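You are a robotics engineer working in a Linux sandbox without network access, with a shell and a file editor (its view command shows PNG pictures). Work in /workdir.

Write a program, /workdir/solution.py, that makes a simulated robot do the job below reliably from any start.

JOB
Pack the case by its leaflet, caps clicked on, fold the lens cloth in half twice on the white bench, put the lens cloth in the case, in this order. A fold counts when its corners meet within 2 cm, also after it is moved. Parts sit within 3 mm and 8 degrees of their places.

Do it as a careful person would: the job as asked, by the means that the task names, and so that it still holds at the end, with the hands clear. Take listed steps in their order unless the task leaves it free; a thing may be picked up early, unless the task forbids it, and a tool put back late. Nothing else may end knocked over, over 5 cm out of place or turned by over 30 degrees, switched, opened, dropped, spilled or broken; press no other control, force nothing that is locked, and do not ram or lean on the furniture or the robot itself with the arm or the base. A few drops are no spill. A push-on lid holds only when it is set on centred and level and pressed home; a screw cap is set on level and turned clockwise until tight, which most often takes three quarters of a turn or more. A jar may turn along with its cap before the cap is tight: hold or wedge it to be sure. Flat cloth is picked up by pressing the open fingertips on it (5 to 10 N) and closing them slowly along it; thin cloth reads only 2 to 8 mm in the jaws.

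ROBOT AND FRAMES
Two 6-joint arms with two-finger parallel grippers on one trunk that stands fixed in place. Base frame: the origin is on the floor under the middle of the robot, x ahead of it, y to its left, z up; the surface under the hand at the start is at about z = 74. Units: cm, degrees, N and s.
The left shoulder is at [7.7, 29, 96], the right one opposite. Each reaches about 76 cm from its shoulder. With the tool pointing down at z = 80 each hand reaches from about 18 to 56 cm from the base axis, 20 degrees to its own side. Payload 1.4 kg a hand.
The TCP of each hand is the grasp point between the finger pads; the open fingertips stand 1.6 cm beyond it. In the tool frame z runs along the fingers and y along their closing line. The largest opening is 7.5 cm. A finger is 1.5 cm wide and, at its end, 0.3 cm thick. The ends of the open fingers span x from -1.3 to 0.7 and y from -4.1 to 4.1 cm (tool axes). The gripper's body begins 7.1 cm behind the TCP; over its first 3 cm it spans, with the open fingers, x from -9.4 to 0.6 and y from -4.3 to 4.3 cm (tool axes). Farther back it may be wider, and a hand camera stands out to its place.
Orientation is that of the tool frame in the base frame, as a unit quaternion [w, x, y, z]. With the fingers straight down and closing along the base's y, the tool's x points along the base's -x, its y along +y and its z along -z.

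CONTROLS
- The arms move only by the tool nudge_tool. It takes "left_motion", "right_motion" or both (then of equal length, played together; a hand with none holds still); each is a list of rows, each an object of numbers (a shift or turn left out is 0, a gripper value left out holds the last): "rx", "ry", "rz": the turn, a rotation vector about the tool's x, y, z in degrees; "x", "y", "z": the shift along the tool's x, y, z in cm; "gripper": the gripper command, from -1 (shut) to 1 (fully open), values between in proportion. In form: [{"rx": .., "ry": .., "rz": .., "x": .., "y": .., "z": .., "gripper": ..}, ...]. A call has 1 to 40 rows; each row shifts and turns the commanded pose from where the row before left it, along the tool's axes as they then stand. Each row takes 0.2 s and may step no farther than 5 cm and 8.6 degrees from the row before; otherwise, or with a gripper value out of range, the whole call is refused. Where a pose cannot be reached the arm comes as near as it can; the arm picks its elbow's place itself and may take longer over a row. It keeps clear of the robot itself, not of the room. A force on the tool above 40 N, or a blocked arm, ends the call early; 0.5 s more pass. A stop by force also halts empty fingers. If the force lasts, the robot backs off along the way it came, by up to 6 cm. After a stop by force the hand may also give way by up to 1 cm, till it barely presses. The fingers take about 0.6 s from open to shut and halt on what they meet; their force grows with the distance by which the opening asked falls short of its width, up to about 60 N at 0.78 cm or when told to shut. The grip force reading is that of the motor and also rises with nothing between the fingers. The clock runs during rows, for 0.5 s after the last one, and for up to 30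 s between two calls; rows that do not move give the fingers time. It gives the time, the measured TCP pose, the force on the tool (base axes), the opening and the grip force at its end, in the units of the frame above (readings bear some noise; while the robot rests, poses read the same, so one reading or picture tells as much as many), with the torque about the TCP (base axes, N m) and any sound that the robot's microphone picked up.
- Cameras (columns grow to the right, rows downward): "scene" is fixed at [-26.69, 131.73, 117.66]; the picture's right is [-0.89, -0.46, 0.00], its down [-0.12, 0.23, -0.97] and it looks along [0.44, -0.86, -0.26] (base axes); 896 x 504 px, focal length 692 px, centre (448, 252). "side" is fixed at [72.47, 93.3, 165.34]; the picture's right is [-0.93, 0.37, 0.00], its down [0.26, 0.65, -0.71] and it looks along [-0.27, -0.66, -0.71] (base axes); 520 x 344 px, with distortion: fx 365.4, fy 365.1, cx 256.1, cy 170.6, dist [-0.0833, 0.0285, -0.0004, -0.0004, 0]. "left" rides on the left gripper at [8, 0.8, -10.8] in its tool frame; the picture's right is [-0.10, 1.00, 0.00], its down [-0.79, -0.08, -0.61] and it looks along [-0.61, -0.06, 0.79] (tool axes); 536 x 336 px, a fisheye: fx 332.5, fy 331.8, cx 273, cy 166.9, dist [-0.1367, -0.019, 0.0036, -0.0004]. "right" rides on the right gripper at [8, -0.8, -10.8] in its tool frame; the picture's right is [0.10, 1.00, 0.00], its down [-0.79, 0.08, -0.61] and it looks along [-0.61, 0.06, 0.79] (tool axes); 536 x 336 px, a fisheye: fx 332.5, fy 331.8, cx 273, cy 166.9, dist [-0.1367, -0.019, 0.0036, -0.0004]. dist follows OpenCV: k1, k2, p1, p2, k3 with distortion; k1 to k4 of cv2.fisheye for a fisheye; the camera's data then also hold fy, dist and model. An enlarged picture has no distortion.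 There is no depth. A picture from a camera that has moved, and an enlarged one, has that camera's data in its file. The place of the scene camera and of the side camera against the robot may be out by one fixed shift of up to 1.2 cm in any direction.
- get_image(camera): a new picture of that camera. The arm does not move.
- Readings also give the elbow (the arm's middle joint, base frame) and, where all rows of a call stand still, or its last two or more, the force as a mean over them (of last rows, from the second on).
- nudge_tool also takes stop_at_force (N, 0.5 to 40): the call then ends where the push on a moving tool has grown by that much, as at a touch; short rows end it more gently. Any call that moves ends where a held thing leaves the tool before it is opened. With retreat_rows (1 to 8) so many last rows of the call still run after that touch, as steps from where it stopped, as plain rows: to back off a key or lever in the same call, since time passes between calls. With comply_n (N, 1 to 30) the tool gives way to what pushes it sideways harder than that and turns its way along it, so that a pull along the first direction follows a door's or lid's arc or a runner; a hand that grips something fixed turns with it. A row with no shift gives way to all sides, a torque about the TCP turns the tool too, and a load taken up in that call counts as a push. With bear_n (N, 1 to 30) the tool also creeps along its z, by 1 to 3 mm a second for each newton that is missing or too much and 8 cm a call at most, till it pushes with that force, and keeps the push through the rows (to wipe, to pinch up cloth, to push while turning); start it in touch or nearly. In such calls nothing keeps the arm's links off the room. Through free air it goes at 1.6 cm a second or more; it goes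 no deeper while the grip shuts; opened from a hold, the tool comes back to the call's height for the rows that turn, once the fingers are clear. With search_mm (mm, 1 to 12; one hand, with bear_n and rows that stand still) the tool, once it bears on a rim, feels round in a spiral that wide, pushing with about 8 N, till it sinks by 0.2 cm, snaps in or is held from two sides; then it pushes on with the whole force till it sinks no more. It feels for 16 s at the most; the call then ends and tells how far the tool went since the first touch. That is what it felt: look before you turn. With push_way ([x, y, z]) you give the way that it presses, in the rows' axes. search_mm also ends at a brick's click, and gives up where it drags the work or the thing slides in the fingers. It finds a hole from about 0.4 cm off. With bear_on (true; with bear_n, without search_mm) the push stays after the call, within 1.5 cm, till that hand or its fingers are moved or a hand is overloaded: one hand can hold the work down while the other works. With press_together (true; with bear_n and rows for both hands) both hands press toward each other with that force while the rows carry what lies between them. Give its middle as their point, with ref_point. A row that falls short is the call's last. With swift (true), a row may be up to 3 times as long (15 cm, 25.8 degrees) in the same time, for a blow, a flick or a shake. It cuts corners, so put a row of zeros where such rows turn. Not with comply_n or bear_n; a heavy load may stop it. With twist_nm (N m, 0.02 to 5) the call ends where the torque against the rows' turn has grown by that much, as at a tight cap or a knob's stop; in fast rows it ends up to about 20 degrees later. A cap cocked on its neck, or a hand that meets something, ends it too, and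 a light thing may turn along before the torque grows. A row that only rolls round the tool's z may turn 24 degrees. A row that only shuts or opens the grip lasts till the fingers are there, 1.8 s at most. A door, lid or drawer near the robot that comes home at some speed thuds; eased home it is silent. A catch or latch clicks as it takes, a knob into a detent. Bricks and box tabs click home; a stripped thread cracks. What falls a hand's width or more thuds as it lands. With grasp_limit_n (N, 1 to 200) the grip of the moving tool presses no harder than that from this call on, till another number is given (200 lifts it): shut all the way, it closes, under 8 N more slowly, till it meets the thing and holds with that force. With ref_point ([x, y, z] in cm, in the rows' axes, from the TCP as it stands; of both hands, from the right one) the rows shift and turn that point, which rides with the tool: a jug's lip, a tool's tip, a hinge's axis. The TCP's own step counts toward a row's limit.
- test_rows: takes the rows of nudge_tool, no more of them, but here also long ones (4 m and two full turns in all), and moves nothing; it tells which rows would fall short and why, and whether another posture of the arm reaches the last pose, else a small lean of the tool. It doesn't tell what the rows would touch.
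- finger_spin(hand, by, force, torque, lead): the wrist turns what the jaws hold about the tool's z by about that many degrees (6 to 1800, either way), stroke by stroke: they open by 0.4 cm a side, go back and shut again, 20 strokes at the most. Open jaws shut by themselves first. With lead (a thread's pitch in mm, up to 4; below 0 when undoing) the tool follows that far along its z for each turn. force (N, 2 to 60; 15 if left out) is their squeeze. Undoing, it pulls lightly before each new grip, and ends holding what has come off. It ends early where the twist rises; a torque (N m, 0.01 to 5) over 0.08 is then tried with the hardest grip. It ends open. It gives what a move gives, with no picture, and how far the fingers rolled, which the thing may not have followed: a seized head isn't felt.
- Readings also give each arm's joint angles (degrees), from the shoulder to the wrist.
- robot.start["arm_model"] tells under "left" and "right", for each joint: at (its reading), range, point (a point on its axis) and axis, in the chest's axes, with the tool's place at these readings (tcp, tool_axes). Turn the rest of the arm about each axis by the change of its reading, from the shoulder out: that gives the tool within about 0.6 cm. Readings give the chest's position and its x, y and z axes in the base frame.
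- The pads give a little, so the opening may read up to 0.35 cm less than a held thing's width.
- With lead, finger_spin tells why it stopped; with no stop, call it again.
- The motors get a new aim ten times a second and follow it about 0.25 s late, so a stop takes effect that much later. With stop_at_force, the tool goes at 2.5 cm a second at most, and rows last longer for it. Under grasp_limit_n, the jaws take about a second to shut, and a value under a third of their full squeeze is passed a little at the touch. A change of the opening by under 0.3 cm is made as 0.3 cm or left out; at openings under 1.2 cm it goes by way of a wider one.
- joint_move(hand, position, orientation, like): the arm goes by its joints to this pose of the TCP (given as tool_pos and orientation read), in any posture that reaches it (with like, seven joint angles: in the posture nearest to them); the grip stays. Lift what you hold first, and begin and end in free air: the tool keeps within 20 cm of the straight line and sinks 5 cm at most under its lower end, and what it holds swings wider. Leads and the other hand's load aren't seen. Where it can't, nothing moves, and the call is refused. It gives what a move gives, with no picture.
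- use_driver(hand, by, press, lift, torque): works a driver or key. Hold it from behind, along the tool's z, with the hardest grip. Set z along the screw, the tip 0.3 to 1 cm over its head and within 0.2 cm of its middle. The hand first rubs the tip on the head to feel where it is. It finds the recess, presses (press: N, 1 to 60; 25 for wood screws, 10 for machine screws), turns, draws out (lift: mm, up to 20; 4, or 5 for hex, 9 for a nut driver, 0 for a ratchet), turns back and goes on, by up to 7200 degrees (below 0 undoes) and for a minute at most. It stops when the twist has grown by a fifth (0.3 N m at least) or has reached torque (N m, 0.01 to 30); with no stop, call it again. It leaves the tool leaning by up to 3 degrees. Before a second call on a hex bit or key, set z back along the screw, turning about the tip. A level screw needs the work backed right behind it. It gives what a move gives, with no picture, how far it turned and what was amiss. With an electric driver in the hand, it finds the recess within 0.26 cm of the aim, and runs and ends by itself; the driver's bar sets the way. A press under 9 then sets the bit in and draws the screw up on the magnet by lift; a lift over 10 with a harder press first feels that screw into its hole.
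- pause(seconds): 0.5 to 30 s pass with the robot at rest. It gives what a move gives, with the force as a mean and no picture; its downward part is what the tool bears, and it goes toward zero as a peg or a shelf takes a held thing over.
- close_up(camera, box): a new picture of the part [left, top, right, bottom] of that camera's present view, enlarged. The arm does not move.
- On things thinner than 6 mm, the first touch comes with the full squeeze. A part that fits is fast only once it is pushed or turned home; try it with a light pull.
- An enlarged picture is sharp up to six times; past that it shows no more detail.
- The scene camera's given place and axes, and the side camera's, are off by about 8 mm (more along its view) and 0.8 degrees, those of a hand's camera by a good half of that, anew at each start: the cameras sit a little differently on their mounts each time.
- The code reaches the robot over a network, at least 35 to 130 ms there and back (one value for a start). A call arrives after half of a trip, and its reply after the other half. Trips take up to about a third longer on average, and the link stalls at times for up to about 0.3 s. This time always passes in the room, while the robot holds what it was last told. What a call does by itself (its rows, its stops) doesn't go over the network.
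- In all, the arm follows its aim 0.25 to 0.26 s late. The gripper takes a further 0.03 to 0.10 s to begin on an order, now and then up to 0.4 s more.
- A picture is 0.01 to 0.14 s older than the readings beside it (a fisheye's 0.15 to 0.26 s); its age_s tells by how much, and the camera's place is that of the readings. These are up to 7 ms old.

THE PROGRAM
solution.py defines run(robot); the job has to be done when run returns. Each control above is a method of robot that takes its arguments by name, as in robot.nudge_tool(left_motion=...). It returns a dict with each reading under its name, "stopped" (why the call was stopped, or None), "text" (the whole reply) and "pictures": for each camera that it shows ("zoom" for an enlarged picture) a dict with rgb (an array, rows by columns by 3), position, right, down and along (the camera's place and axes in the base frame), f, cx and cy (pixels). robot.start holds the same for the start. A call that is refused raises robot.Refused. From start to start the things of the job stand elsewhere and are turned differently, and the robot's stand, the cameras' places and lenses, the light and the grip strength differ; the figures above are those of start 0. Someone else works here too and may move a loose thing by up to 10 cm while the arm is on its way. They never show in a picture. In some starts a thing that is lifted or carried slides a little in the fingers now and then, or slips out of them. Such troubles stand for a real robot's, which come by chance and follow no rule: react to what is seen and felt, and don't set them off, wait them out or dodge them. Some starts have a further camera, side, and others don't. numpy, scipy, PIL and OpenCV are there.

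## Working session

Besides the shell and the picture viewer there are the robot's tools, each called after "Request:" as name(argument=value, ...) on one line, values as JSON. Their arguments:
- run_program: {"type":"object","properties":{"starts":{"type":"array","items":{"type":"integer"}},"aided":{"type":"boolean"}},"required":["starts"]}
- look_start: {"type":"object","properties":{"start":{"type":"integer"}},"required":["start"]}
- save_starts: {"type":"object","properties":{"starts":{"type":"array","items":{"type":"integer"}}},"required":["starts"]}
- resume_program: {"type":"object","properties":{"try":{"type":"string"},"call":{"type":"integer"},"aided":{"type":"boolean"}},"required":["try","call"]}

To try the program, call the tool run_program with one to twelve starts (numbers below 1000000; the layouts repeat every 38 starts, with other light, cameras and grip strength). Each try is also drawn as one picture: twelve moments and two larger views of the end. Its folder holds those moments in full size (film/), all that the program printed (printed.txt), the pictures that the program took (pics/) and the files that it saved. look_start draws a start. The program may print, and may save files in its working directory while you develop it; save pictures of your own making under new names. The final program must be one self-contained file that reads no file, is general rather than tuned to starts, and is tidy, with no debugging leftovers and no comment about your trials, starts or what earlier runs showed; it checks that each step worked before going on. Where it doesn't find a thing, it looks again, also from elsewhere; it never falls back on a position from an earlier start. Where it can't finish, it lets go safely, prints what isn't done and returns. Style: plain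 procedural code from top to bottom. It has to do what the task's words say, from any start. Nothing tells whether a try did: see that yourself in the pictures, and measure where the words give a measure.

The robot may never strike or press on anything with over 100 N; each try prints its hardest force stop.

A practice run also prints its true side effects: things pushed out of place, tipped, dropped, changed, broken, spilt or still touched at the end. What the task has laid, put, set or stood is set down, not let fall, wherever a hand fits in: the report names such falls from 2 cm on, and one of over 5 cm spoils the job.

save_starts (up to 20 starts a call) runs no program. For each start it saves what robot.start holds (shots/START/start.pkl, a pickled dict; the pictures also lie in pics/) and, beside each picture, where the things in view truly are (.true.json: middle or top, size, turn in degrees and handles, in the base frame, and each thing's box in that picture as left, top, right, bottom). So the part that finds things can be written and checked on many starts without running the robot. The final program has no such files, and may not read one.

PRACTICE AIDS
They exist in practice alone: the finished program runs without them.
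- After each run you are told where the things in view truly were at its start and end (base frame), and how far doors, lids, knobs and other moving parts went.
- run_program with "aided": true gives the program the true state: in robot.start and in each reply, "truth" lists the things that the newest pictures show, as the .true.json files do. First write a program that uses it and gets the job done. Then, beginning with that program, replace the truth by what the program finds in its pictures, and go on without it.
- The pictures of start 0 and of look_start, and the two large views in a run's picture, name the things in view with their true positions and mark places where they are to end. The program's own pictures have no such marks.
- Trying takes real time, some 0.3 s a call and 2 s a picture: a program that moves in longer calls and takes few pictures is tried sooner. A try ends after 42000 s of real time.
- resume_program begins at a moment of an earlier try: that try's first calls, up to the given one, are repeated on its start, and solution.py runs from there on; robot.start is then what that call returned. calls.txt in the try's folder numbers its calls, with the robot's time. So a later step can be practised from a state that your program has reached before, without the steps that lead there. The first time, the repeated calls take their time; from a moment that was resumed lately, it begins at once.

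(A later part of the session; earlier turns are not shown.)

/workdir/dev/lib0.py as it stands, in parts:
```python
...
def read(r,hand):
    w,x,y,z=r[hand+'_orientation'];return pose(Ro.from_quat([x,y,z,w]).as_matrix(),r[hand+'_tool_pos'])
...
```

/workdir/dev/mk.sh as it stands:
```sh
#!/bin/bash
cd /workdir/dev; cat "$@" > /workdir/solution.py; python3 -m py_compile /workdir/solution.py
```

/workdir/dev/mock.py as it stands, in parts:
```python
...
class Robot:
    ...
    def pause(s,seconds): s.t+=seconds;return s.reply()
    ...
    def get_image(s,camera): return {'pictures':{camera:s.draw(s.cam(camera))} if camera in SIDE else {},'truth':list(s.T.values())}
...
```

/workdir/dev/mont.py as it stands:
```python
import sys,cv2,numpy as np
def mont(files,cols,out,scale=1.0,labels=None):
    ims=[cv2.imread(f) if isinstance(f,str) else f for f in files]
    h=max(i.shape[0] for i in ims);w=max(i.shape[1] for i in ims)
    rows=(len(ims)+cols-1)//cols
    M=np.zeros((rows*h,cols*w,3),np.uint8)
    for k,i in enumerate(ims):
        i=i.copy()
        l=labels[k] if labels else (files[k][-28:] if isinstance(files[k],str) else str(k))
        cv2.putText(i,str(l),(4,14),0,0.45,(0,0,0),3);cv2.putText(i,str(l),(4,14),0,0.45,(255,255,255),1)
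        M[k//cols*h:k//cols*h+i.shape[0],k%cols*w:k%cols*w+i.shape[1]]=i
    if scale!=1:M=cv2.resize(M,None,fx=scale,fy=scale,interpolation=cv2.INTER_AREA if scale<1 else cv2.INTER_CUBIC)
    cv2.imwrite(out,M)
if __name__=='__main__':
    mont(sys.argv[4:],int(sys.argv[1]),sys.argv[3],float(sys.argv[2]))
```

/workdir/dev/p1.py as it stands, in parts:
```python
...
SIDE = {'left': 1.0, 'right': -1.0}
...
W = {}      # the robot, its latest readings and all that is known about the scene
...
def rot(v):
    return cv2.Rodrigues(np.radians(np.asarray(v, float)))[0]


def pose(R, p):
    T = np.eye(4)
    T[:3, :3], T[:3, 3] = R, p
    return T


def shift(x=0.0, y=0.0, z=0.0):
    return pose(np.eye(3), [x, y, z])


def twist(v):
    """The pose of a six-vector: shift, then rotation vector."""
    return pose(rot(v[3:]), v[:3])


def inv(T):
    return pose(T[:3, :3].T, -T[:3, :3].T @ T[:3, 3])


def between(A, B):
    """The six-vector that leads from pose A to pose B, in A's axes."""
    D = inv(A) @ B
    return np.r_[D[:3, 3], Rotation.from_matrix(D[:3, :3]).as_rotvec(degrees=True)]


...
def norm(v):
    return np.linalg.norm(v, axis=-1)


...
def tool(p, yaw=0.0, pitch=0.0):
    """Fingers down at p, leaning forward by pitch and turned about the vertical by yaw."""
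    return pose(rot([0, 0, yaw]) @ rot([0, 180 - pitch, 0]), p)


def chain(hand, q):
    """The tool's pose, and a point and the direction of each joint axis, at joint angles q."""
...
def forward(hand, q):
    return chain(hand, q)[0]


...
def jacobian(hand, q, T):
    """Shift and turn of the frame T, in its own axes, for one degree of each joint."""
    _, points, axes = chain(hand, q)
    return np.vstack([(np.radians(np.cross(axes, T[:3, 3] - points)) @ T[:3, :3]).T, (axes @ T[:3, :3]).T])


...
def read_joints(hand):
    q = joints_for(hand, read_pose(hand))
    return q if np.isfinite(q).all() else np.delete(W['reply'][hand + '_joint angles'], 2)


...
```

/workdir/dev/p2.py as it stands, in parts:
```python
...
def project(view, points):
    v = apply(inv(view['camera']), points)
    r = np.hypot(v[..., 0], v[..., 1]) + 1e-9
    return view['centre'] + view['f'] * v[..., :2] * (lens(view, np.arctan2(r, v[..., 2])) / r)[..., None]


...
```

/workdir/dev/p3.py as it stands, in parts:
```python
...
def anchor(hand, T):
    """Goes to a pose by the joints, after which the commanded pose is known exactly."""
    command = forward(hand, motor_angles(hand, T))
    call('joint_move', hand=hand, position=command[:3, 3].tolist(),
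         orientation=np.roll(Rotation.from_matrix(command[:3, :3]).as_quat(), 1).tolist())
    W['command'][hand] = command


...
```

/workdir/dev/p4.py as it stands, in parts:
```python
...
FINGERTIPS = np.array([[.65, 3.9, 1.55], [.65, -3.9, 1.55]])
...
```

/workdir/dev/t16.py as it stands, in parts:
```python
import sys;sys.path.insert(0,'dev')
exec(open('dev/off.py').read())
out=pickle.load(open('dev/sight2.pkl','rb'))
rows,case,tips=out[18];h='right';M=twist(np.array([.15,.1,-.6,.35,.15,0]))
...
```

```bash
cd /workdir; cat > dev/t17.py <<'E'
import sys;sys.path.insert(0,'dev')
exec(open('dev/off.py').read())
from scipy.optimize import least_squares
out=pickle.load(open('dev/sight2.pkl','rb'))
def feats(q):
    r=np.radians(q);a={'q1':r[0],'q2':r[1],'q23':r[1]+r[2]-np.pi/2,'q234':r[1]+r[2]+r[3]-np.pi/2,'q3':r[2],'q4':r[3],'q5':r[4],'q6':r[5]}
    f={'1':1}
    for k,v in a.items(): f['s'+k]=np.sin(v);f['c'+k]=np.cos(v)
    return f
DIRS=['j1','j2','j3','j4','j5','j6','x','y','z','rad','tan','rx','ry']
def model(h,q,terms,x):
    f=feats(q);d=dict.fromkeys(DIRS,0.)
    for (a,b),v in zip(terms,x): d[a]+=v*f[b]
    T=forward(h,q+[d['j%d'%i] for i in range(1,7)]);az=-SIDE[h]*q[0]
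    return shift(*(np.array([d['x'],d['y'],d['z']])+rot([0,0,az])@[d['rad'],d['tan'],0]))@shift(6,30*SIDE[h],92)@twist([0,0,0,d['rx'],d['ry'],0])@shift(-6,-30*SIDE[h],-92)@T
for s,h in ((18,'right'),(70,'right'),(70,'left'),(1,'left')):
    rows,case,tips=out[s]
    R=[r for r in rows if r[0]['hand']==h]
    roots=[np.linalg.cholesky(np.linalg.inv(np.linalg.inv(i)+np.diag([.07]*3+[.2]*3)**2)).T for _,_,i in R]
    terms=[(a,'1') for a in ('j1','j2','j3','j4','j5','j6')]
    def f(x,terms):
        return np.r_[np.ravel([root@between(seen,inv(model(h,v['q'],terms,x[6:])@twist(x[:6])@v['given'])@case) for (v,seen,_),root in zip(R,roots)]),x[:6]/.5,x[6:]/15]
    x=np.zeros(12);print(s,h)
    for it in range(7):
        S=least_squares(f,x,args=(terms,),max_nfev=8);x=S.x;r=S.fun;n=len(R)*6
        print('  ',np.sqrt((r[:n]**2).mean()).round(2),' '.join(f'{a}*{b}={v:.1f}' for (a,b),v in zip(terms,x[6:])))
        D={a:(f(np.r_[x,.01],terms+[(a,'1')])[:n]-r[:n])/.01 for a in DIRS};F=[feats(v['q']) for v,_,_ in R]
        Q=np.linalg.qr(S.jac)[0];best=[]
        for a in DIRS:
            for b in F[0]:
                c=np.r_[D[a]*np.repeat([g[b] for g in F],6),np.zeros(len(r)-n)];c=c-Q@(Q.T@c)
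                best.append(((c@r)**2/(c@c+1/225),a,b))
        best.sort(reverse=True);terms=terms+[best[0][1:]];x=np.r_[x,0]
E
python3 dev/t17.py
```

```text
18 right
   5.73 j1*1=-1.6 j2*1=4.6 j3*1=-8.3 j4*1=14.0 j5*1=-2.1 j6*1=-3.1
   3.36 j1*1=-0.9 j2*1=0.2 j3*1=2.5 j4*1=7.6 j5*1=-2.0 j6*1=-2.6 x*sq23=7.1
   2.71 j1*1=-0.5 j2*1=-0.2 j3*1=2.1 j4*1=9.1 j5*1=-2.0 j6*1=-2.1 x*sq23=4.2 x*cq2=2.1
   1.64 j1*1=-0.6 j2*1=-0.4 j3*1=3.7 j4*1=7.4 j5*1=-2.2 j6*1=-2.2 x*sq23=1.8 x*cq2=7.7 x*cq1=-4.2
   1.45 j1*1=-0.3 j2*1=-0.7 j3*1=4.5 j4*1=6.9 j5*1=-2.3 j6*1=-1.8 x*sq23=2.3 x*cq2=7.8 x*cq1=-4.3 tan*sq2=-0.6
   1.38 j1*1=-0.1 j2*1=0.6 j3*1=4.5 j4*1=6.8 j5*1=-2.1 j6*1=-1.7 x*sq23=2.2 x*cq2=7.9 x*cq1=-4.4 tan*sq2=-0.7 j2*cq1=-1.4
   1.33 j1*1=-0.1 j2*1=0.2 j3*1=5.1 j4*1=6.9 j5*1=-2.1 j6*1=-1.7 x*sq23=1.7 x*cq2=8.1 x*cq1=-4.3 tan*sq2=-0.6 j2*cq1=-1.3 j4*sq23=-0.9
70 right
   2.72 j1*1=-0.7 j2*1=1.8 j3*1=-2.4 j4*1=3.6 j5*1=-0.3 j6*1=-1.5
   1.49 j1*1=-0.3 j2*1=0.2 j3*1=0.6 j4*1=2.8 j5*1=-0.4 j6*1=-1.1 x*sq3=1.6
   1.25 j1*1=-0.3 j2*1=0.5 j3*1=1.6 j4*1=2.2 j5*1=-0.6 j6*1=-1.0 x*sq3=1.8 ry*cq2=-0.9
   1.19 j1*1=-0.4 j2*1=0.4 j3*1=1.9 j4*1=2.0 j5*1=-0.6 j6*1=-1.1 x*sq3=1.9 ry*cq2=-1.0 y*sq23=0.4
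   1.17 j1*1=-0.3 j2*1=0.4 j3*1=1.9 j4*1=2.0 j5*1=-0.6 j6*1=-1.1 x*sq3=1.9 ry*cq2=-1.0 y*sq23=0.4 y*sq6=-0.1
   1.16 j1*1=-0.3 j2*1=1.0 j3*1=1.5 j4*1=2.1 j5*1=-0.7 j6*1=-1.0 x*sq3=1.7 ry*cq2=-0.9 y*sq23=0.3 y*sq6=-0.1 ry*cq23=-0.4
   1.14 j1*1=-0.3 j2*1=1.1 j3*1=1.4 j4*1=2.0 j5*1=-0.6 j6*1=-1.0 x*sq3=1.7 ry*cq2=-0.9 y*sq23=0.3 y*sq6=-0.2 ry*cq23=-0.4 z*cq6=0.1
70 left
   2.09 j1*1=0.7 j2*1=-0.3 j3*1=0.9 j4*1=-1.3 j5*1=2.0 j6*1=-2.6
   1.91 j1*1=0.7 j2*1=0.7 j3*1=1.0 j4*1=-1.5 j5*1=1.7 j6*1=-2.4 ry*1=-1.1
   1.83 j1*1=0.7 j2*1=1.6 j3*1=0.9 j4*1=-1.6 j5*1=1.9 j6*1=-2.4 ry*1=-1.7 rx*sq234=-0.7
   1.8 j1*1=0.7 j2*1=1.8 j3*1=0.9 j4*1=-1.6 j5*1=2.9 j6*1=-2.4 ry*1=-1.9 rx*sq234=-0.9 j5*sq5=-1.1
   1.77 j1*1=0.8 j2*1=2.1 j3*1=0.6 j4*1=-1.6 j5*1=3.1 j6*1=-2.4 ry*1=-1.9 rx*sq234=-0.8 j5*sq5=-1.4 x*cq5=-0.4
   1.74 j1*1=0.7 j2*1=2.1 j3*1=0.4 j4*1=-1.6 j5*1=2.5 j6*1=-2.5 ry*1=-1.8 rx*sq234=-0.8 j5*sq5=-0.7 x*cq5=-0.7 rad*sq6=-0.4
   1.72 j1*1=0.5 j2*1=1.8 j3*1=0.4 j4*1=-1.4 j5*1=2.2 j6*1=-2.6 ry*1=-1.6 rx*sq234=-0.5 j5*sq5=-0.5 x*cq5=-0.8 rad*sq6=-0.5 y*sq2=-0.3
1 left
   1.52 j1*1=1.0 j2*1=0.0 j3*1=0.4 j4*1=-1.1 j5*1=2.6 j6*1=-1.8
   1.36 j1*1=0.6 j2*1=-0.2 j3*1=0.9 j4*1=-1.3 j5*1=2.7 j6*1=-2.1 y*cq1=-0.5
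   1.27 j1*1=0.7 j2*1=0.2 j3*1=1.1 j4*1=-1.5 j5*1=2.6 j6*1=-2.0 y*cq1=-0.5 ry*cq2=-0.6
   1.22 j1*1=0.7 j2*1=0.2 j3*1=0.9 j4*1=-1.3 j5*1=2.5 j6*1=-1.9 y*cq1=-0.5 ry*cq2=-0.8 z*cq4=-0.3
   1.17 j1*1=0.5 j2*1=0.5 j3*1=0.4 j4*1=-1.2 j5*1=2.5 j6*1=-2.0 y*cq1=-0.6 ry*cq2=-0.8 z*cq4=-0.4 x*cq1=-0.3
   1.15 j1*1=0.5 j2*1=0.4 j3*1=0.6 j4*1=-1.2 j5*1=2.5 j6*1=-2.0 y*cq1=-0.6 ry*cq2=-0.8 z*cq4=-0.4 x*cq1=-0.3 j1*cq5=-0.1
   1.14 j1*1=0.5 j2*1=0.4 j3*1=0.4 j4*1=-1.2 j5*1=2.5 j6*1=-2.0 y*cq1=-0.6 ry*cq2=-0.9 z*cq4=-0.3 x*cq1=-0.4 j1*cq5=-0.2 j4*cq4=0.3
```

```bash
cd /workdir; cat > dev/t18.py <<'E'
import sys;sys.path.insert(0,'dev')
exec(open('dev/off.py').read())
from scipy.optimize import least_squares
out=pickle.load(open('dev/sight2.pkl','rb'))
s,h=18,'right'
rows,case,tips=out[s]
R=[r for r in rows if r[0]['hand']==h]
roots=[np.linalg.cholesky(np.linalg.inv(np.linalg.inv(i)+np.diag([.07]*3+[.2]*3)**2)).T for _,_,i in R]
def m_link(q,x):
    # a general twist after each link
    _,P,A=chain(h,np.array([0,0,90,0,90,0.]));T=np.eye(4)
    for i,(p,a,ang) in enumerate(zip(P,A,q-np.array([0,0,90,0,90,0]))):
        Rr=rot(a*ang);T=T@shift(*p)@twist(x[6*i:6*i+6])@shift(*-p)@pose(Rr,p-Rr@p)
    return T@tool([56.53,30*SIDE[h],124.0],0,90)
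def m_aff(q,x):
    B=forward(h,q+x[:6]);A=forward(h,q)
    return pose(B[:3,:3],B[:3,3]+x[6:9]+x[9:18].reshape(3,3)@(A[:3,3]-[45,-15,92])/10+x[18:27].reshape(3,3)@(A[:3,2]-[0,0,-1]))
def m_wr(q,x):
    B=forward(h,q+np.r_[0,0,0,x[:3]]);w=chain(h,q)[1][3]
    return pose(B[:3,:3],B[:3,3]+x[3:6]+x[6:15].reshape(3,3)@(w-[40,-15,115])/10)
for name,m,n in (('link',m_link,36),('aff',m_aff,27),('wr',m_wr,15)):
    def f(x): return np.r_[np.ravel([root@between(seen,inv(m(v['q'],x[6:])@twist(x[:6])@v['given'])@case) for (v,seen,_),root in zip(R,roots)]),x[:6]/.5,x[6:]/10]
    S=least_squares(f,np.zeros(6+n),max_nfev=12);print(name,np.sqrt((S.fun[:6*len(R)]**2).mean()).round(2),S.x[:6]);print(S.x[6:].reshape(-1,6 if name=='link' else 3))
E
python3 dev/t18.py
```

```text
link 1.96 [ 0.04  0.13 -0.    0.46  0.15 -0.01]
[[ 3.42  1.11 -0.06 -0.39  0.11  1.19]
 [-2.83 -0.6  -0.07  2.25  2.31  1.21]
 [ 0.84 -0.56 -1.8  -0.22  1.95 -1.42]
 [-0.09 -0.53  3.44 -0.49  3.42 -1.85]
 [-0.43 -0.56 -0.15  0.02  3.4   1.17]
 [-1.11  0.37 -0.14 -1.54 -0.72  1.16]]
aff 1.93 [ 0.08  0.04  0.12  0.36  0.11 -0.01]
[[ 0.04  0.3  -8.25]
 [18.7  -2.06 -1.56]
 [ 2.87 -0.55 -3.27]
 [-0.88  0.08  1.37]
 [ 0.28  0.02  0.39]
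 [ 0.02 -0.07 -0.12]
 [ 0.25 -0.37 -1.55]
 [ 0.16 -1.72 -1.82]
 [ 0.41  0.52 -1.47]]
wr 2.27 [-0.02  0.06 -1.58  0.41  0.13 -0.01]
[[10.7  -2.13 -1.61]
 [ 3.36 -0.59 -1.56]
 [-1.55 -0.15  0.36]
 [ 0.03 -0.13  0.05]
 [ 0.04 -0.07 -0.04]]
```

```bash
cd /workdir; cat > dev/t19.py <<'E'
import sys;sys.path.insert(0,'dev')
exec(open('dev/off.py').read())
out=pickle.load(open('dev/sight2.pkl','rb'))
rows,case,tips=out[18];h='right';M=twist(np.array([0,.06,-.5,.41,.13,0]))
for v,seen,info in rows:
    if v['hand']!=h: continue
    T=case@inv(seen)@inv(v['given'])@inv(M);B=forward(h,v['q']+[0,0,0,10.7,-2.13,-1.61]);d=between(B,T);R=forward(h,v['q'])
    print(' '.join(f'{a:4.0f}' for a in v['q']),'| tcp',' '.join(f'{a:4.0f}' for a in R[:3,3]),'| wrist',' '.join(f'{a:4.0f}' for a in chain(h,v['q'])[1][3]),'|',' '.join(f'{a:5.1f}' for a in np.r_[B[:3,:3]@d[:3],B[:3,:3]@d[3:]]),'|',(B[:3,3]-R[:3,3]).round(1))
E
python3 dev/t19.py
```

```text
   6   10  113   37   90   -7 | tcp   40  -27   90 | wrist   36  -27  114 |   3.8  -0.3  -0.5  -0.3  -0.5   0.2 | [-4.5  0.  -0.4]
  26   28   88   34   86  -14 | tcp   48   -9   91 | wrist   41  -13  114 |   3.1  -0.8  -0.4  -0.2  -0.1  -0.1 | [-4.1 -1.5 -1.1]
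  28   33   81   42  106   48 | tcp   49   -9   90 | wrist   43  -11  113 |   3.1  -0.6  -0.6  -0.1   0.0  -0.1 | [-4.3 -1.6 -0.9]
  28    6  121   10   98   10 | tcp   43  -12   92 | wrist   31  -17  112 |   3.8  -0.6  -0.6   0.1  -0.2   0.4 | [-3.8 -1.4 -2.1]
  20   19   86   44   92    2 | tcp   48  -15   97 | wrist   40  -18  120 |   3.3  -0.7  -0.4  -0.1  -0.1  -0.0 | [-4.3 -1.  -1.2]
  29   15   99   37   90   -5 | tcp   43  -11   94 | wrist   36  -14  117 |   4.0  -0.8  -0.5  -0.0  -0.1   0.0 | [-4.1 -1.7 -1. ]
   1   25   96   15   86   -8 | tcp   57  -29   92 | wrist   43  -29  112 |   2.4  -0.4  -0.4  -0.3  -0.1  -0.2 | [-4.   0.4 -2.1]
  21    8  119   14  102   22 | tcp   44  -17   91 | wrist   33  -20  112 |   3.9  -0.7  -0.7   0.2  -0.2   0.2 | [-4.1 -1.1 -1.9]
   9   15  109   19  107   30 | tcp   50  -26   92 | wrist   38  -25  113 |   3.5  -0.5  -0.5  -0.0  -0.1   0.4 | [-4.2 -0.1 -1.8]
  23   -3  132   15  114   41 | tcp   39  -20   91 | wrist   27  -21  112 |   3.9  -0.6  -0.7   0.4  -0.1   0.3 | [-4.  -1.2 -1.9]
  33   -1  132   17  135   64 | tcp   39  -19   91 | wrist   26  -17  111 |   4.0  -0.5  -0.8   0.3  -0.0   0.3 | [-3.5 -1.7 -1.8]
  25    9  110   32  117   55 | tcp   44  -17   93 | wrist   34  -17  115 |   4.0  -0.3  -0.7   0.1  -0.1   0.3 | [-4.2 -1.4 -1.5]
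  30   24   89   41  120   63 | tcp   49  -11   94 | wrist   39  -11  116 |   3.9  -0.3  -0.8  -0.2   0.0  -0.1 | [-4.  -1.7 -1.4]
  37   32   73   46  114   53 | tcp   49   -3   95 | wrist   39   -5  118 |   3.4  -0.5  -0.6  -0.3   0.2   0.1 | [-3.8 -2.2 -1.4]
  26   38   70   49  105   51 | tcp   52   -9   91 | wrist   45  -11  115 |   2.5  -0.4  -0.5  -0.3   0.0   0.1 | [-4.4 -1.5 -0.9]
  17   26   79   57  108   70 | tcp   49  -18   95 | wrist   43  -18  119 |   3.0  -0.3  -0.5   0.1  -0.0   0.1 | [-4.6 -0.8 -0.8]
   8   18   88   52  103   44 | tcp   48  -25   97 | wrist   41  -25  120 |   3.2  -0.4  -0.6   0.1  -0.3   0.3 | [-4.6 -0.1 -0.8]
  -1   31   82   67   83   42 | tcp   44  -26   91 | wrist   46  -31  115 |   2.9  -0.6  -0.5   0.1  -0.5   0.2 | [-4.4  0.6  1.1]
   3   42   64   56   93    9 | tcp   54  -27   91 | wrist   51  -27  115 |   1.9  -0.6  -0.4   0.1   0.2  -0.2 | [-4.6  0.2 -0.2]
  20   37   74   59   92    6 | tcp   46  -16   89 | wrist   46  -15  114 |   2.7  -0.6  -0.4   0.1  -0.2  -0.2 | [-4.4 -1.1  0.5]
  17   48   50   62   94   17 | tcp   55  -15   92 | wrist   51  -17  116 |   1.5  -0.4  -0.4   0.0   0.3   0.1 | [-4.5 -0.8 -0.4]
  12   45   57   67   92   -8 | tcp   52  -22   91 | wrist   51  -20  116 |   1.8  -0.3  -0.4  -0.2   0.1  -0.0 | [-4.5 -0.5  0.3]
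   5   35   68   47   82  -26 | tcp   57  -26   95 | wrist   48  -27  118 |   2.0  -0.4  -0.4  -0.4  -0.0  -0.1 | [-4.4  0.2 -1.2]
   5   38   68   59   85  -66 | tcp   54  -28   92 | wrist   49  -26  116 |   2.0  -0.6  -0.4  -0.1   0.0  -0.2 | [-4.4  0.2 -0.5]
  14   32   79   59   97  -77 | tcp   50  -26   92 | wrist   46  -20  115 |   2.6  -0.4  -0.5   0.0  -0.1  -0.1 | [-4.3 -0.4 -0.4]
  37   26   96   55  105  -56 | tcp   39  -14   89 | wrist   36   -7  111 |   4.1  -0.5  -0.7   0.2   0.1   0.2 | [-3.6 -2.1  0.4]
  17   49   48   76  103  -67 | tcp   54  -23   94 | wrist   51  -16  117 |   1.5  -0.1  -0.5  -0.0  -0.2   0.0 | [-4.1 -0.7 -0.1]
   8   51   45   73   95  -69 | tcp   57  -29   92 | wrist   53  -24  116 |   1.2  -0.2  -0.4  -0.1   0.3  -0.1 | [-4.3 -0.  -0.3]
  20   45   51   77   89   40 | tcp   47  -11   94 | wrist   49  -14  118 |   2.1  -0.5  -0.5  -0.2  -0.3  -0.3 | [-4.5 -1.1  0.6]
  25   50   45   66   99   47 | tcp   53   -7   93 | wrist   49  -10  117 |   1.6  -0.6  -0.5  -0.3   0.1  -0.4 | [-4.4 -1.5 -0.5]
  23   48   50   66  101   64 | tcp   53   -9   92 | wrist   49  -11  116 |   1.7  -0.4  -0.5  -0.1   0.3   0.0 | [-4.5 -1.3 -0.4]
  29   48   53   67   96   95 | tcp   50   -2   91 | wrist   47   -7  115 |   2.1  -0.7  -0.4  -0.1   0.1  -0.2 | [-4.4 -1.7 -0.5]
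  32   37   61   68  120   87 | tcp   49   -8   96 | wrist   42   -7  119 |   2.8  -0.2  -0.8  -0.2   0.2  -0.5 | [-4.2 -1.9 -0.7]
  45   31   79   52  132   80 | tcp   45   -2   94 | wrist   35   -1  116 |   3.9  -0.4  -0.9  -0.1   0.4   0.2 | [-3.4 -2.6 -1.1]
  47   48   57   70  131  103 | tcp   45    1   90 | wrist   38    5  113 |   3.3  -0.4  -0.8   0.2   0.4   0.0 | [-3.4 -2.8 -0.4]
  13   37   73   59   86   93 | tcp   51  -14   92 | wrist   48  -20  115 |   2.3  -0.5  -0.6  -0.4  -0.3  -0.0 | [-4.5 -0.4 -0.3]
  18   11  109   45   81  111 | tcp   41  -12   93 | wrist   36  -20  115 |   4.1  -0.9  -0.8   0.1  -0.7   0.0 | [-4.3 -0.7 -0.8]
  37   59   28   76  100   59 | tcp   48    3   93 | wrist   45   -1  117 |   1.1  -0.5  -0.4  -0.2   0.6  -0.4 | [-4.1 -2.3 -0.5]
```

```bash
cd /workdir/dev; cat > x3.py <<'E'
import pickle,os,time,traceback
np.set_printoptions(precision=2,suppress=True,linewidth=180)
def run(robot):
    W.update({'robot':robot,'reply':robot.start,'scene':{},'offset':{h:np.zeros(6) for h in SIDE},'mount':{h:np.eye(4) for h in SIDE},'command':{},'squeeze':{h:200 for h in SIDE},'heard':'','last view':{},'open view':{},'active':None})
    h='right';anchor('left',tool([24,46,100],35,0))
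    log=[]
    for q in ([6,10,113,37,90,-7],[8,51,45,73,95,-69],[37,59,28,76,100,59],[33,-1,132,17,135,64],[-30,51,45,73,95,0],[-30,10,113,37,90,0]):
        anchor(h,forward(h,np.array(q,float)));r=robot.pause(seconds=.5);W['reply']=r
        print(np.delete(r[h+'_joint angles'],2)-read_joints(h),r['chest position'],np.array(r[h+'_elbow'])-chain(h,read_joints(h))[1][2])
        robot.get_image(camera='scene');robot.get_image(camera=h)
    print(robot.start['arm_model']['right'])
E
./mk.sh p1.py p2.py p3.py p4.py x3.py
```

```text
(no output)
```

Request:
run_program(starts=[18])

```text
start 18: the program ran to its end; ended at 19 s after 25 calls; force stops 0; side effects: none; picture: runs/016_start18/film.png
truly, at the start (base frame, cm): polish tin middle [61.3, -48.3, 75.6], turned 81.0 degrees; eye loupe middle [51.2, -50.2, 75.8], turned -34.0 degrees; lens brush middle [43.2, -26.4, 77.8], turned -151.0 degrees; dust blower middle [53.2, -42.0, 78.6], turned 102.0 degrees; swab tube middle [41.1, -11.2, 77.5], turned -82.0 degrees; lens cleaner middle [38.7, -1.2, 78.1], turned 98.0 degrees; cleaner cap middle [33.5, 9.9, 75.3], turned -111.0 degrees; swab cap middle [34.7, -15.6, 74.7], turned 168.0 degrees; polish cap middle [36.3, -23.3, 74.6], turned 179.0 degrees; lens cloth middle [55.4, 23.5, 74.0], its own corners [[39.3, 36.5, 74.1], [42.3, 8.5, 74.1], [70.6, 11.0, 74.1], [67.6, 39.0, 74.1]], 100% lying open; white bench top [64.0, -1.5, 74.0], turned -90.0 degrees; case top [58.0, -25.9, 74.5], turned -90.0 degrees; blue case middle [58.0, -19.5, 75.2], turned -90.0 degrees
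truly, at the end (base frame, cm): polish tin middle [61.3, -48.3, 75.6], turned 81.0 degrees; eye loupe middle [51.2, -50.2, 75.8], turned -34.0 degrees; lens brush middle [43.2, -26.4, 77.8], turned -151.0 degrees; dust blower middle [53.2, -42.0, 78.6], turned 102.0 degrees; swab tube middle [41.1, -11.2, 77.5], turned -82.0 degrees; lens cleaner middle [38.7, -1.2, 78.1], turned 98.0 degrees; cleaner cap middle [33.5, 9.9, 75.3], turned -111.0 degrees; swab cap middle [34.7, -15.6, 74.7], turned 168.0 degrees; polish cap middle [36.3, -23.3, 74.6], turned 179.0 degrees; lens cloth middle [55.4, 23.5, 74.0], its own corners [[39.3, 36.5, 74.1], [42.3, 8.5, 74.1], [70.6, 11.0, 74.1], [67.6, 39.0, 74.1]], 100% lying open; white bench top [64.0, -1.5, 74.0], turned -90.0 degrees; case top [58.0, -25.9, 74.5], turned -90.0 degrees; blue case middle [58.0, -19.5, 75.2], turned -90.0 degrees
[ 0.05  0.08  0.03 -0.01  0.01 -0.07] [0.0, 0.01, 95.99] [-0.01  0.02 -0.01]
[ 0.01 -0.02  0.06 -0.06 -0.01 -0.04] [0.0, 0.01, 95.99] [-0.05  0.03 -0.04]
[-0.02 -0.17  0.29 -0.17 -0.05 -0.1 ] [0.0, 0.01, 95.99] [ 0.01 -0.07  0.12]
[ 0.07  0.08 -0.01  0.03  0.05  0.05] [0.0, 0.01, 95.99] [ 0.03 -0.03  0.  ]
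[ 0.04 -0.1   0.15 -0.13 -0.01 -0.06] [0.0, 0.01, 95.99] [-0.03  0.05  0.05]
[ 0.06 -0.   -0.06 -0.02  0.02  0.02] [0.0, 0.01, 95.99] [0.03 0.04 0.02]
{'at': [12.08, 17.89, 0.0, 84.68, 76.95, 89.53, 11.9], 'range': [[-148.0, 173.0], [-88.0, 118.0], [0.0, 0.0], [2.0, 175.0], [-88.0, 88.0], [2.0, 178.0], [-118.0, 118.0]], 'point': [[6.0, -30.0, -4.09], [7.96, -29.58, 0.0], [7.96, -29.58, 0.0], [15.88, -27.88, 25.12], [40.54, -22.6, 25.65], [44.47, -21.77, 18.28], [40.63, -22.56, 14.72]], 'axis': [[0.0, 0.0, 1.0], [-0.2093, 0.9779, 0.0], [0.0, 0.0, 0.0], [-0.2093, 0.9779, 0.0], [-0.2093, 0.9779, 0.0], [-0.9778, -0.2093, -0.0084], [0.0065, 0.0097, -0.9999]], 'slides': [False, False, False, False, False, False, False], 'tcp': [36.31, -22.45, 1.59], 'tool_axes': [[-1.0, -0.0032, -0.0065], [-0.0033, 0.9999, 0.0097], [0.0065, 0.0097, -0.9999]]}
```

```bash
cd /workdir; ls runs/016_start18/pics | head -30 | tr '\n' ' '; cat > dev/t20.py <<'E'
import sys,json;sys.path.insert(0,'dev')
exec(open('dev/off.py').read())
fs=sorted(glob.glob('runs/016_start18/pics/*scene.png'));print(fs)
Q=([6,10,113,37,90,-7],[8,51,45,73,95,-69],[37,59,28,76,100,59],[33,-1,132,17,135,64],[-30,51,45,73,95,0],[-30,10,113,37,90,0])
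ims=[]
for f,q in zip(fs[-6:],Q):
    c=json.load(open(f[:-4]+'.json'));im=cv2.resize(cv2.imread(f),None,fx=2,fy=2,interpolation=cv2.INTER_CUBIC)
    def P(p):
        v=np.array(p)-c['position'];z=v@c['along'];return (int(2*(c['cx']+c['f']*(v@c['right'])/z)),int(2*(c['cy']+c['f']*(v@c['down'])/z)))
    T,pts,_=chain('right',np.array(q,float))
    for p in list(pts)+[T[:3,3]]: cv2.circle(im,P(p),3,(255,0,255),-1)
    u=P([33,-25,108]);ims.append(im[max(0,u[1]-230):u[1]+230,u[0]-260:u[0]+260])
mont(ims,3,'v/a.png')
E
python3 dev/t20.py
```

```text
000_left.json 000_left.png 000_right.json 000_right.png 000_scene.json 000_scene.png 000_side.json 000_side.png 004_scene.json 004_scene.png 005_right.json 005_right.png 008_scene.json 008_scene.png 009_right.json 009_right.png 012_scene.json 012_scene.png 013_right.json 013_right.png 016_scene.json 016_scene.png 017_right.json 017_right.png 020_scene.json 020_scene.png 021_right.json 021_right.png 024_scene.json 024_scene.png ['runs/016_start18/pics/000_scene.png', 'runs/016_start18/pics/004_scene.png', 'runs/016_start18/pics/008_scene.png', 'runs/016_start18/pics/012_scene.png', 'runs/016_start18/pics/016_scene.png', 'runs/016_start18/pics/020_scene.png', 'runs/016_start18/pics/024_scene.png']
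```

View /workdir/v/a.png

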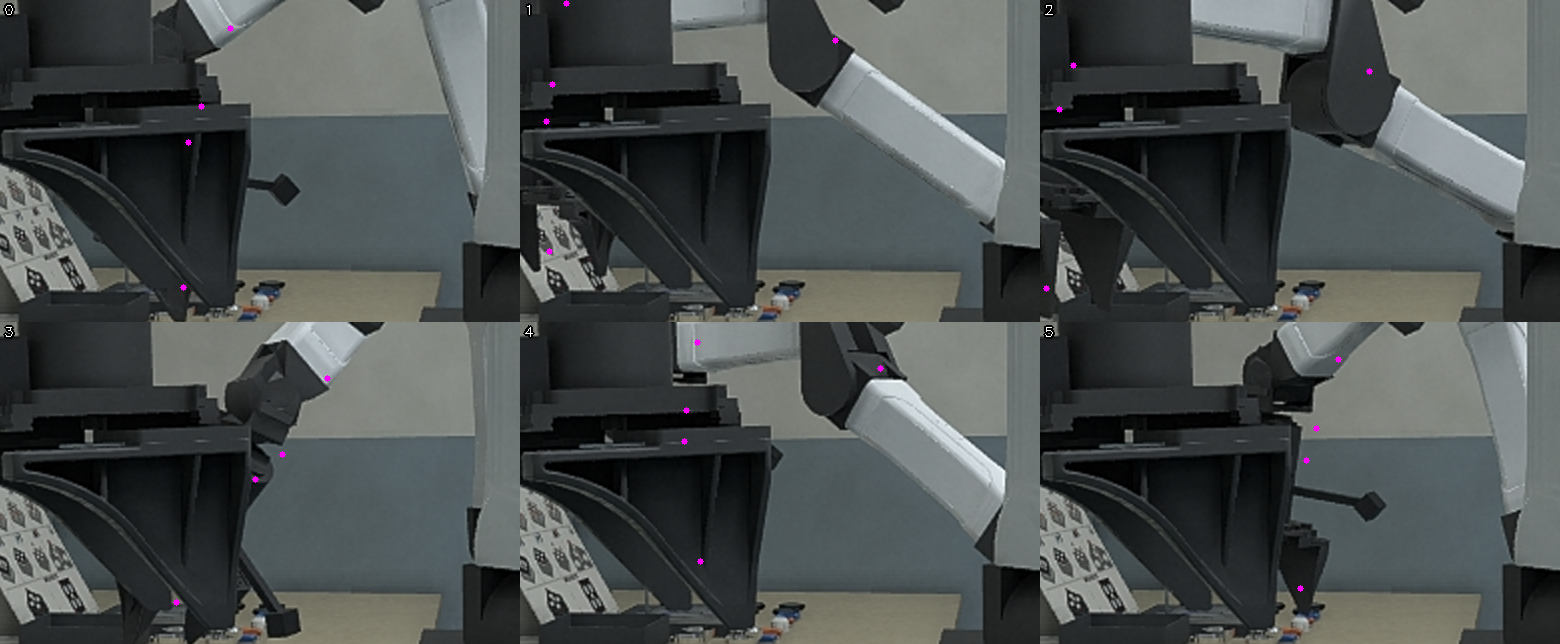

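```bash
cd /workdir; cat > dev/t21.py <<'E'
import sys;sys.path.insert(0,'dev')
exec(open('dev/off.py').read())
from scipy.optimize import least_squares
out=pickle.load(open('dev/sight2.pkl','rb'))
def model(kind,h,q,x):
    q1=q+x[:6];T=forward(h,q1)
    qq=q1 if 'b' in kind else q
    Tq=forward(h,qq)
    J=jacobian(h,qq,shift(*Tq[:3,3]))
    if 'D' in kind:
        Jr=J*np.r_[[.01]*3,[np.radians(1)*x[10]/10]*3][:,None]*57.3
        d=np.degrees(Jr.T@np.linalg.solve(Jr@Jr.T+(x[9]/100)**2*np.eye(6),np.r_[x[6:9]/100,0,0,0]));return forward(h,q1+d)
    d=np.linalg.solve(J,np.r_[x[6:9],0,0,0])
    n=abs(d).max() if 'max' in kind else norm(d)
    k=np.tanh(n/x[9])*x[9]/n if 'tanh' in kind else min(1,x[9]/n)
    return forward(h,q1+k*d)
for s,h in ((18,'right'),):
  rows,case,tips=out[s]
  R=[r for r in rows if r[0]['hand']==h]
  roots=[np.linalg.cholesky(np.linalg.inv(np.linalg.inv(i)+np.diag([.07]*3+[.2]*3)**2)).T for _,_,i in R]
  for kind in ('max','norm','max b','norm b','max tanh','norm tanh','D'):
    def f(x): return np.r_[np.ravel([root@between(seen,inv(model(kind,h,v['q'],x[6:])@twist(x[:6])@v['given'])@case) for (v,seen,_),root in zip(R,roots)]),x[:6]/.5,x[6:]/15]
    S=least_squares(f,np.r_[np.zeros(6),0,0,0,10.7,-2,-1.6,4,-.5,-.5,9,5],max_nfev=25);print(kind,np.sqrt((S.fun[:6*len(R)]**2).mean()).round(2),S.x)
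E
python3 dev/t21.py
```

```text
max 1.41 [ 0.02  0.09 -1.21  0.35 -0.08 -0.01 -0.44  0.56  1.24  9.25 -2.02 -2.04  4.45 -0.26 -0.02 10.17  0.  ]
norm 1.5 [ 0.07  0.07 -1.2   0.3  -0.13 -0.01 -0.47  0.16  2.15  8.84 -2.03 -2.06  4.72 -0.09  0.23 14.7   0.  ]
max b 1.52 [-0.    0.09 -1.22  0.28  0.07 -0.01 -0.59  1.22 -0.38 10.06 -2.24 -2.11  3.86 -0.21 -0.56  8.32  0.  ]
norm b 1.66 [ 0.07  0.07 -1.19  0.24  0.   -0.01 -0.61  0.94  0.23  9.85 -2.25 -2.11  4.1  -0.06 -0.31 12.42  0.44]
max tanh 1.58 [ 0.03  0.08 -1.2   0.33 -0.09 -0.01 -0.39  1.09 -0.14 10.15 -1.99 -2.01  6.13 -0.57 -0.5   9.43  0.  ]
norm tanh 1.51 [ 0.06  0.07 -1.26  0.29 -0.12 -0.01 -0.53 -0.03  2.73  8.43 -2.03 -2.11 17.89  0.11  1.16 15.08  0.  ]
D 3.19 [ 0.28  0.09 -0.66  0.34 -0.25 -0.01 -0.14 -0.36 -3.9  15.48 -1.95 -1.75  4.15 -0.17 -2.1   7.02 30.37]
```

```bash
cd /workdir; cat > dev/t22.py <<'E'
import sys;sys.path.insert(0,'dev')
exec(open('dev/off.py').read())
from scipy.optimize import least_squares
out=pickle.load(open('dev/sight2.pkl','rb'))
def model(h,q,x):
    d=np.linalg.solve(jacobian(h,q,shift(*forward(h,q)[:3,3])),np.r_[x[6:9],0,0,0])
    return forward(h,q+x[:6]+d*min(1,10/(abs(d).max()+1e-9)))
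for s in out:
 rows,case,tips=out[s];W['reply']=pickle.load(open(f'shots/{s%38}/start.pkl','rb'))
 for hi,h in enumerate(SIDE):
    R=[r for r in rows if r[0]['hand']==h];q0=read_joints(h)
    roots=[np.linalg.cholesky(np.linalg.inv(np.linalg.inv(i)+np.diag([.07]*3+[.2]*3)**2)).T for _,_,i in R]
    def f(x): return np.r_[np.ravel([root@between(seen,inv(model(h,v['q'],x[6:])@twist(x[:6])@v['given'])@case) for (v,seen,_),root in zip(R,roots)]),x[:6]/.5,x[6:]/15]
    S=least_squares(f,np.r_[np.zeros(12),.1,.1,.1],max_nfev=25,loss='soft_l1',f_scale=2);x=S.x
    v=dict(tips[hi][0]);v['tool']=np.eye(4);v['camera']=twist(x[:6])@v['given']
    print(s,h[0],np.sqrt((S.fun[:6*len(R)]**2).mean()).round(2),x[:6].round(1),x[6:12].round(1),x[12:].round(1),'at start',(model(h,q0,x[6:])-forward(h,q0))[:3,3].round(1),'tips',(tips[hi][1]-project(v,FINGERTIPS)).ravel().round(1))
    print('      mean residual',np.median([between(seen,inv(model(h,v['q'],x[6:])@twist(x[:6])@v['given'])@case) for v,seen,_ in R],0),'spread',np.median(np.abs([between(seen,inv(model(h,v['q'],x[6:])@twist(x[:6])@v['given'])@case) for v,seen,_ in R]),0))
E
python3 dev/t22.py
```

```text
18 l 1.59 [ 0.6  0.2 -0.6  0.5  0.1 -0. ] [-0.2  0.1  0.2  1.8  0.9 -3.1] [ 0.6 -0.4 -0.4] at start [ 0.3  0.7 -0.4] tips [ 1.   4.5 -3.6  5.2]
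      mean residual [ 0.01  0.02 -0.03  0.11 -0.16 -0.  ] spread [0.09 0.11 0.08 0.18 0.16 0.16]
18 r 1.42 [ 0.   0.1 -1.2  0.4 -0.1 -0. ] [-0.4  0.6  1.1  9.3 -2.  -2. ] [ 4.4 -0.3 -0. ] at start [-0.9 -0.9  0.2] tips [ 1.   1.4 -2.3  0.5]
      mean residual [-0.01  0.01 -0.02 -0.09 -0.22  0.  ] spread [0.07 0.13 0.07 0.18 0.24 0.15]
1 l 1.36 [-0.5 -0.2  0.5  0.3  0.   0. ] [ 0.4 -0.3  0.7 -1.   2.7 -2.2] [-0.2 -0.6 -0.1] at start [ 0.2 -0.  -0.3] tips [ 3.6  2.8 -1.1  3.2]
      mean residual [ 0.02  0.   -0.02  0.12 -0.12 -0.04] spread [0.08 0.1  0.07 0.14 0.14 0.13]
1 r 1.5 [ 0.4  0.2 -0.2  0.2 -0.6 -0. ] [-0.1 -0.   1.1  1.8 -0.3 -2.5] [1.2 0.2 0.2] at start [ 0.2 -0.7 -0.1] tips [ 1.1 -0.5 -2.  -0.3]
      mean residual [-0.01 -0.01  0.01 -0.07 -0.11  0.03] spread [0.07 0.12 0.05 0.18 0.14 0.18]
70 l 2.06 [ 1.3 -0.3 -0.8 -0.1 -0.5  0. ] [ 0.3 -0.7  1.1 -0.9  2.1 -2.8] [-0.1 -0.5 -0.3] at start [ 0.1  0.2 -0.5] tips [-0.1  2.7 -4.2  3.6]
      mean residual [ 0.    0.   -0.01  0.13 -0.15 -0.06] spread [0.1  0.15 0.13 0.2  0.17 0.13]
70 r 1.32 [ 0.1  0.3  0.4 -0.3  0.4 -0. ] [-0.4  0.4  1.1  2.2 -0.4 -1.1] [1.5 0.1 0.4] at start [ 0.2 -0.5 -0.1] tips [ 3.8  0.2  0.9 -1.4]
      mean residual [ 0.03  0.    0.01 -0.14 -0.08 -0.04] spread [0.06 0.14 0.06 0.21 0.12 0.14]
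```

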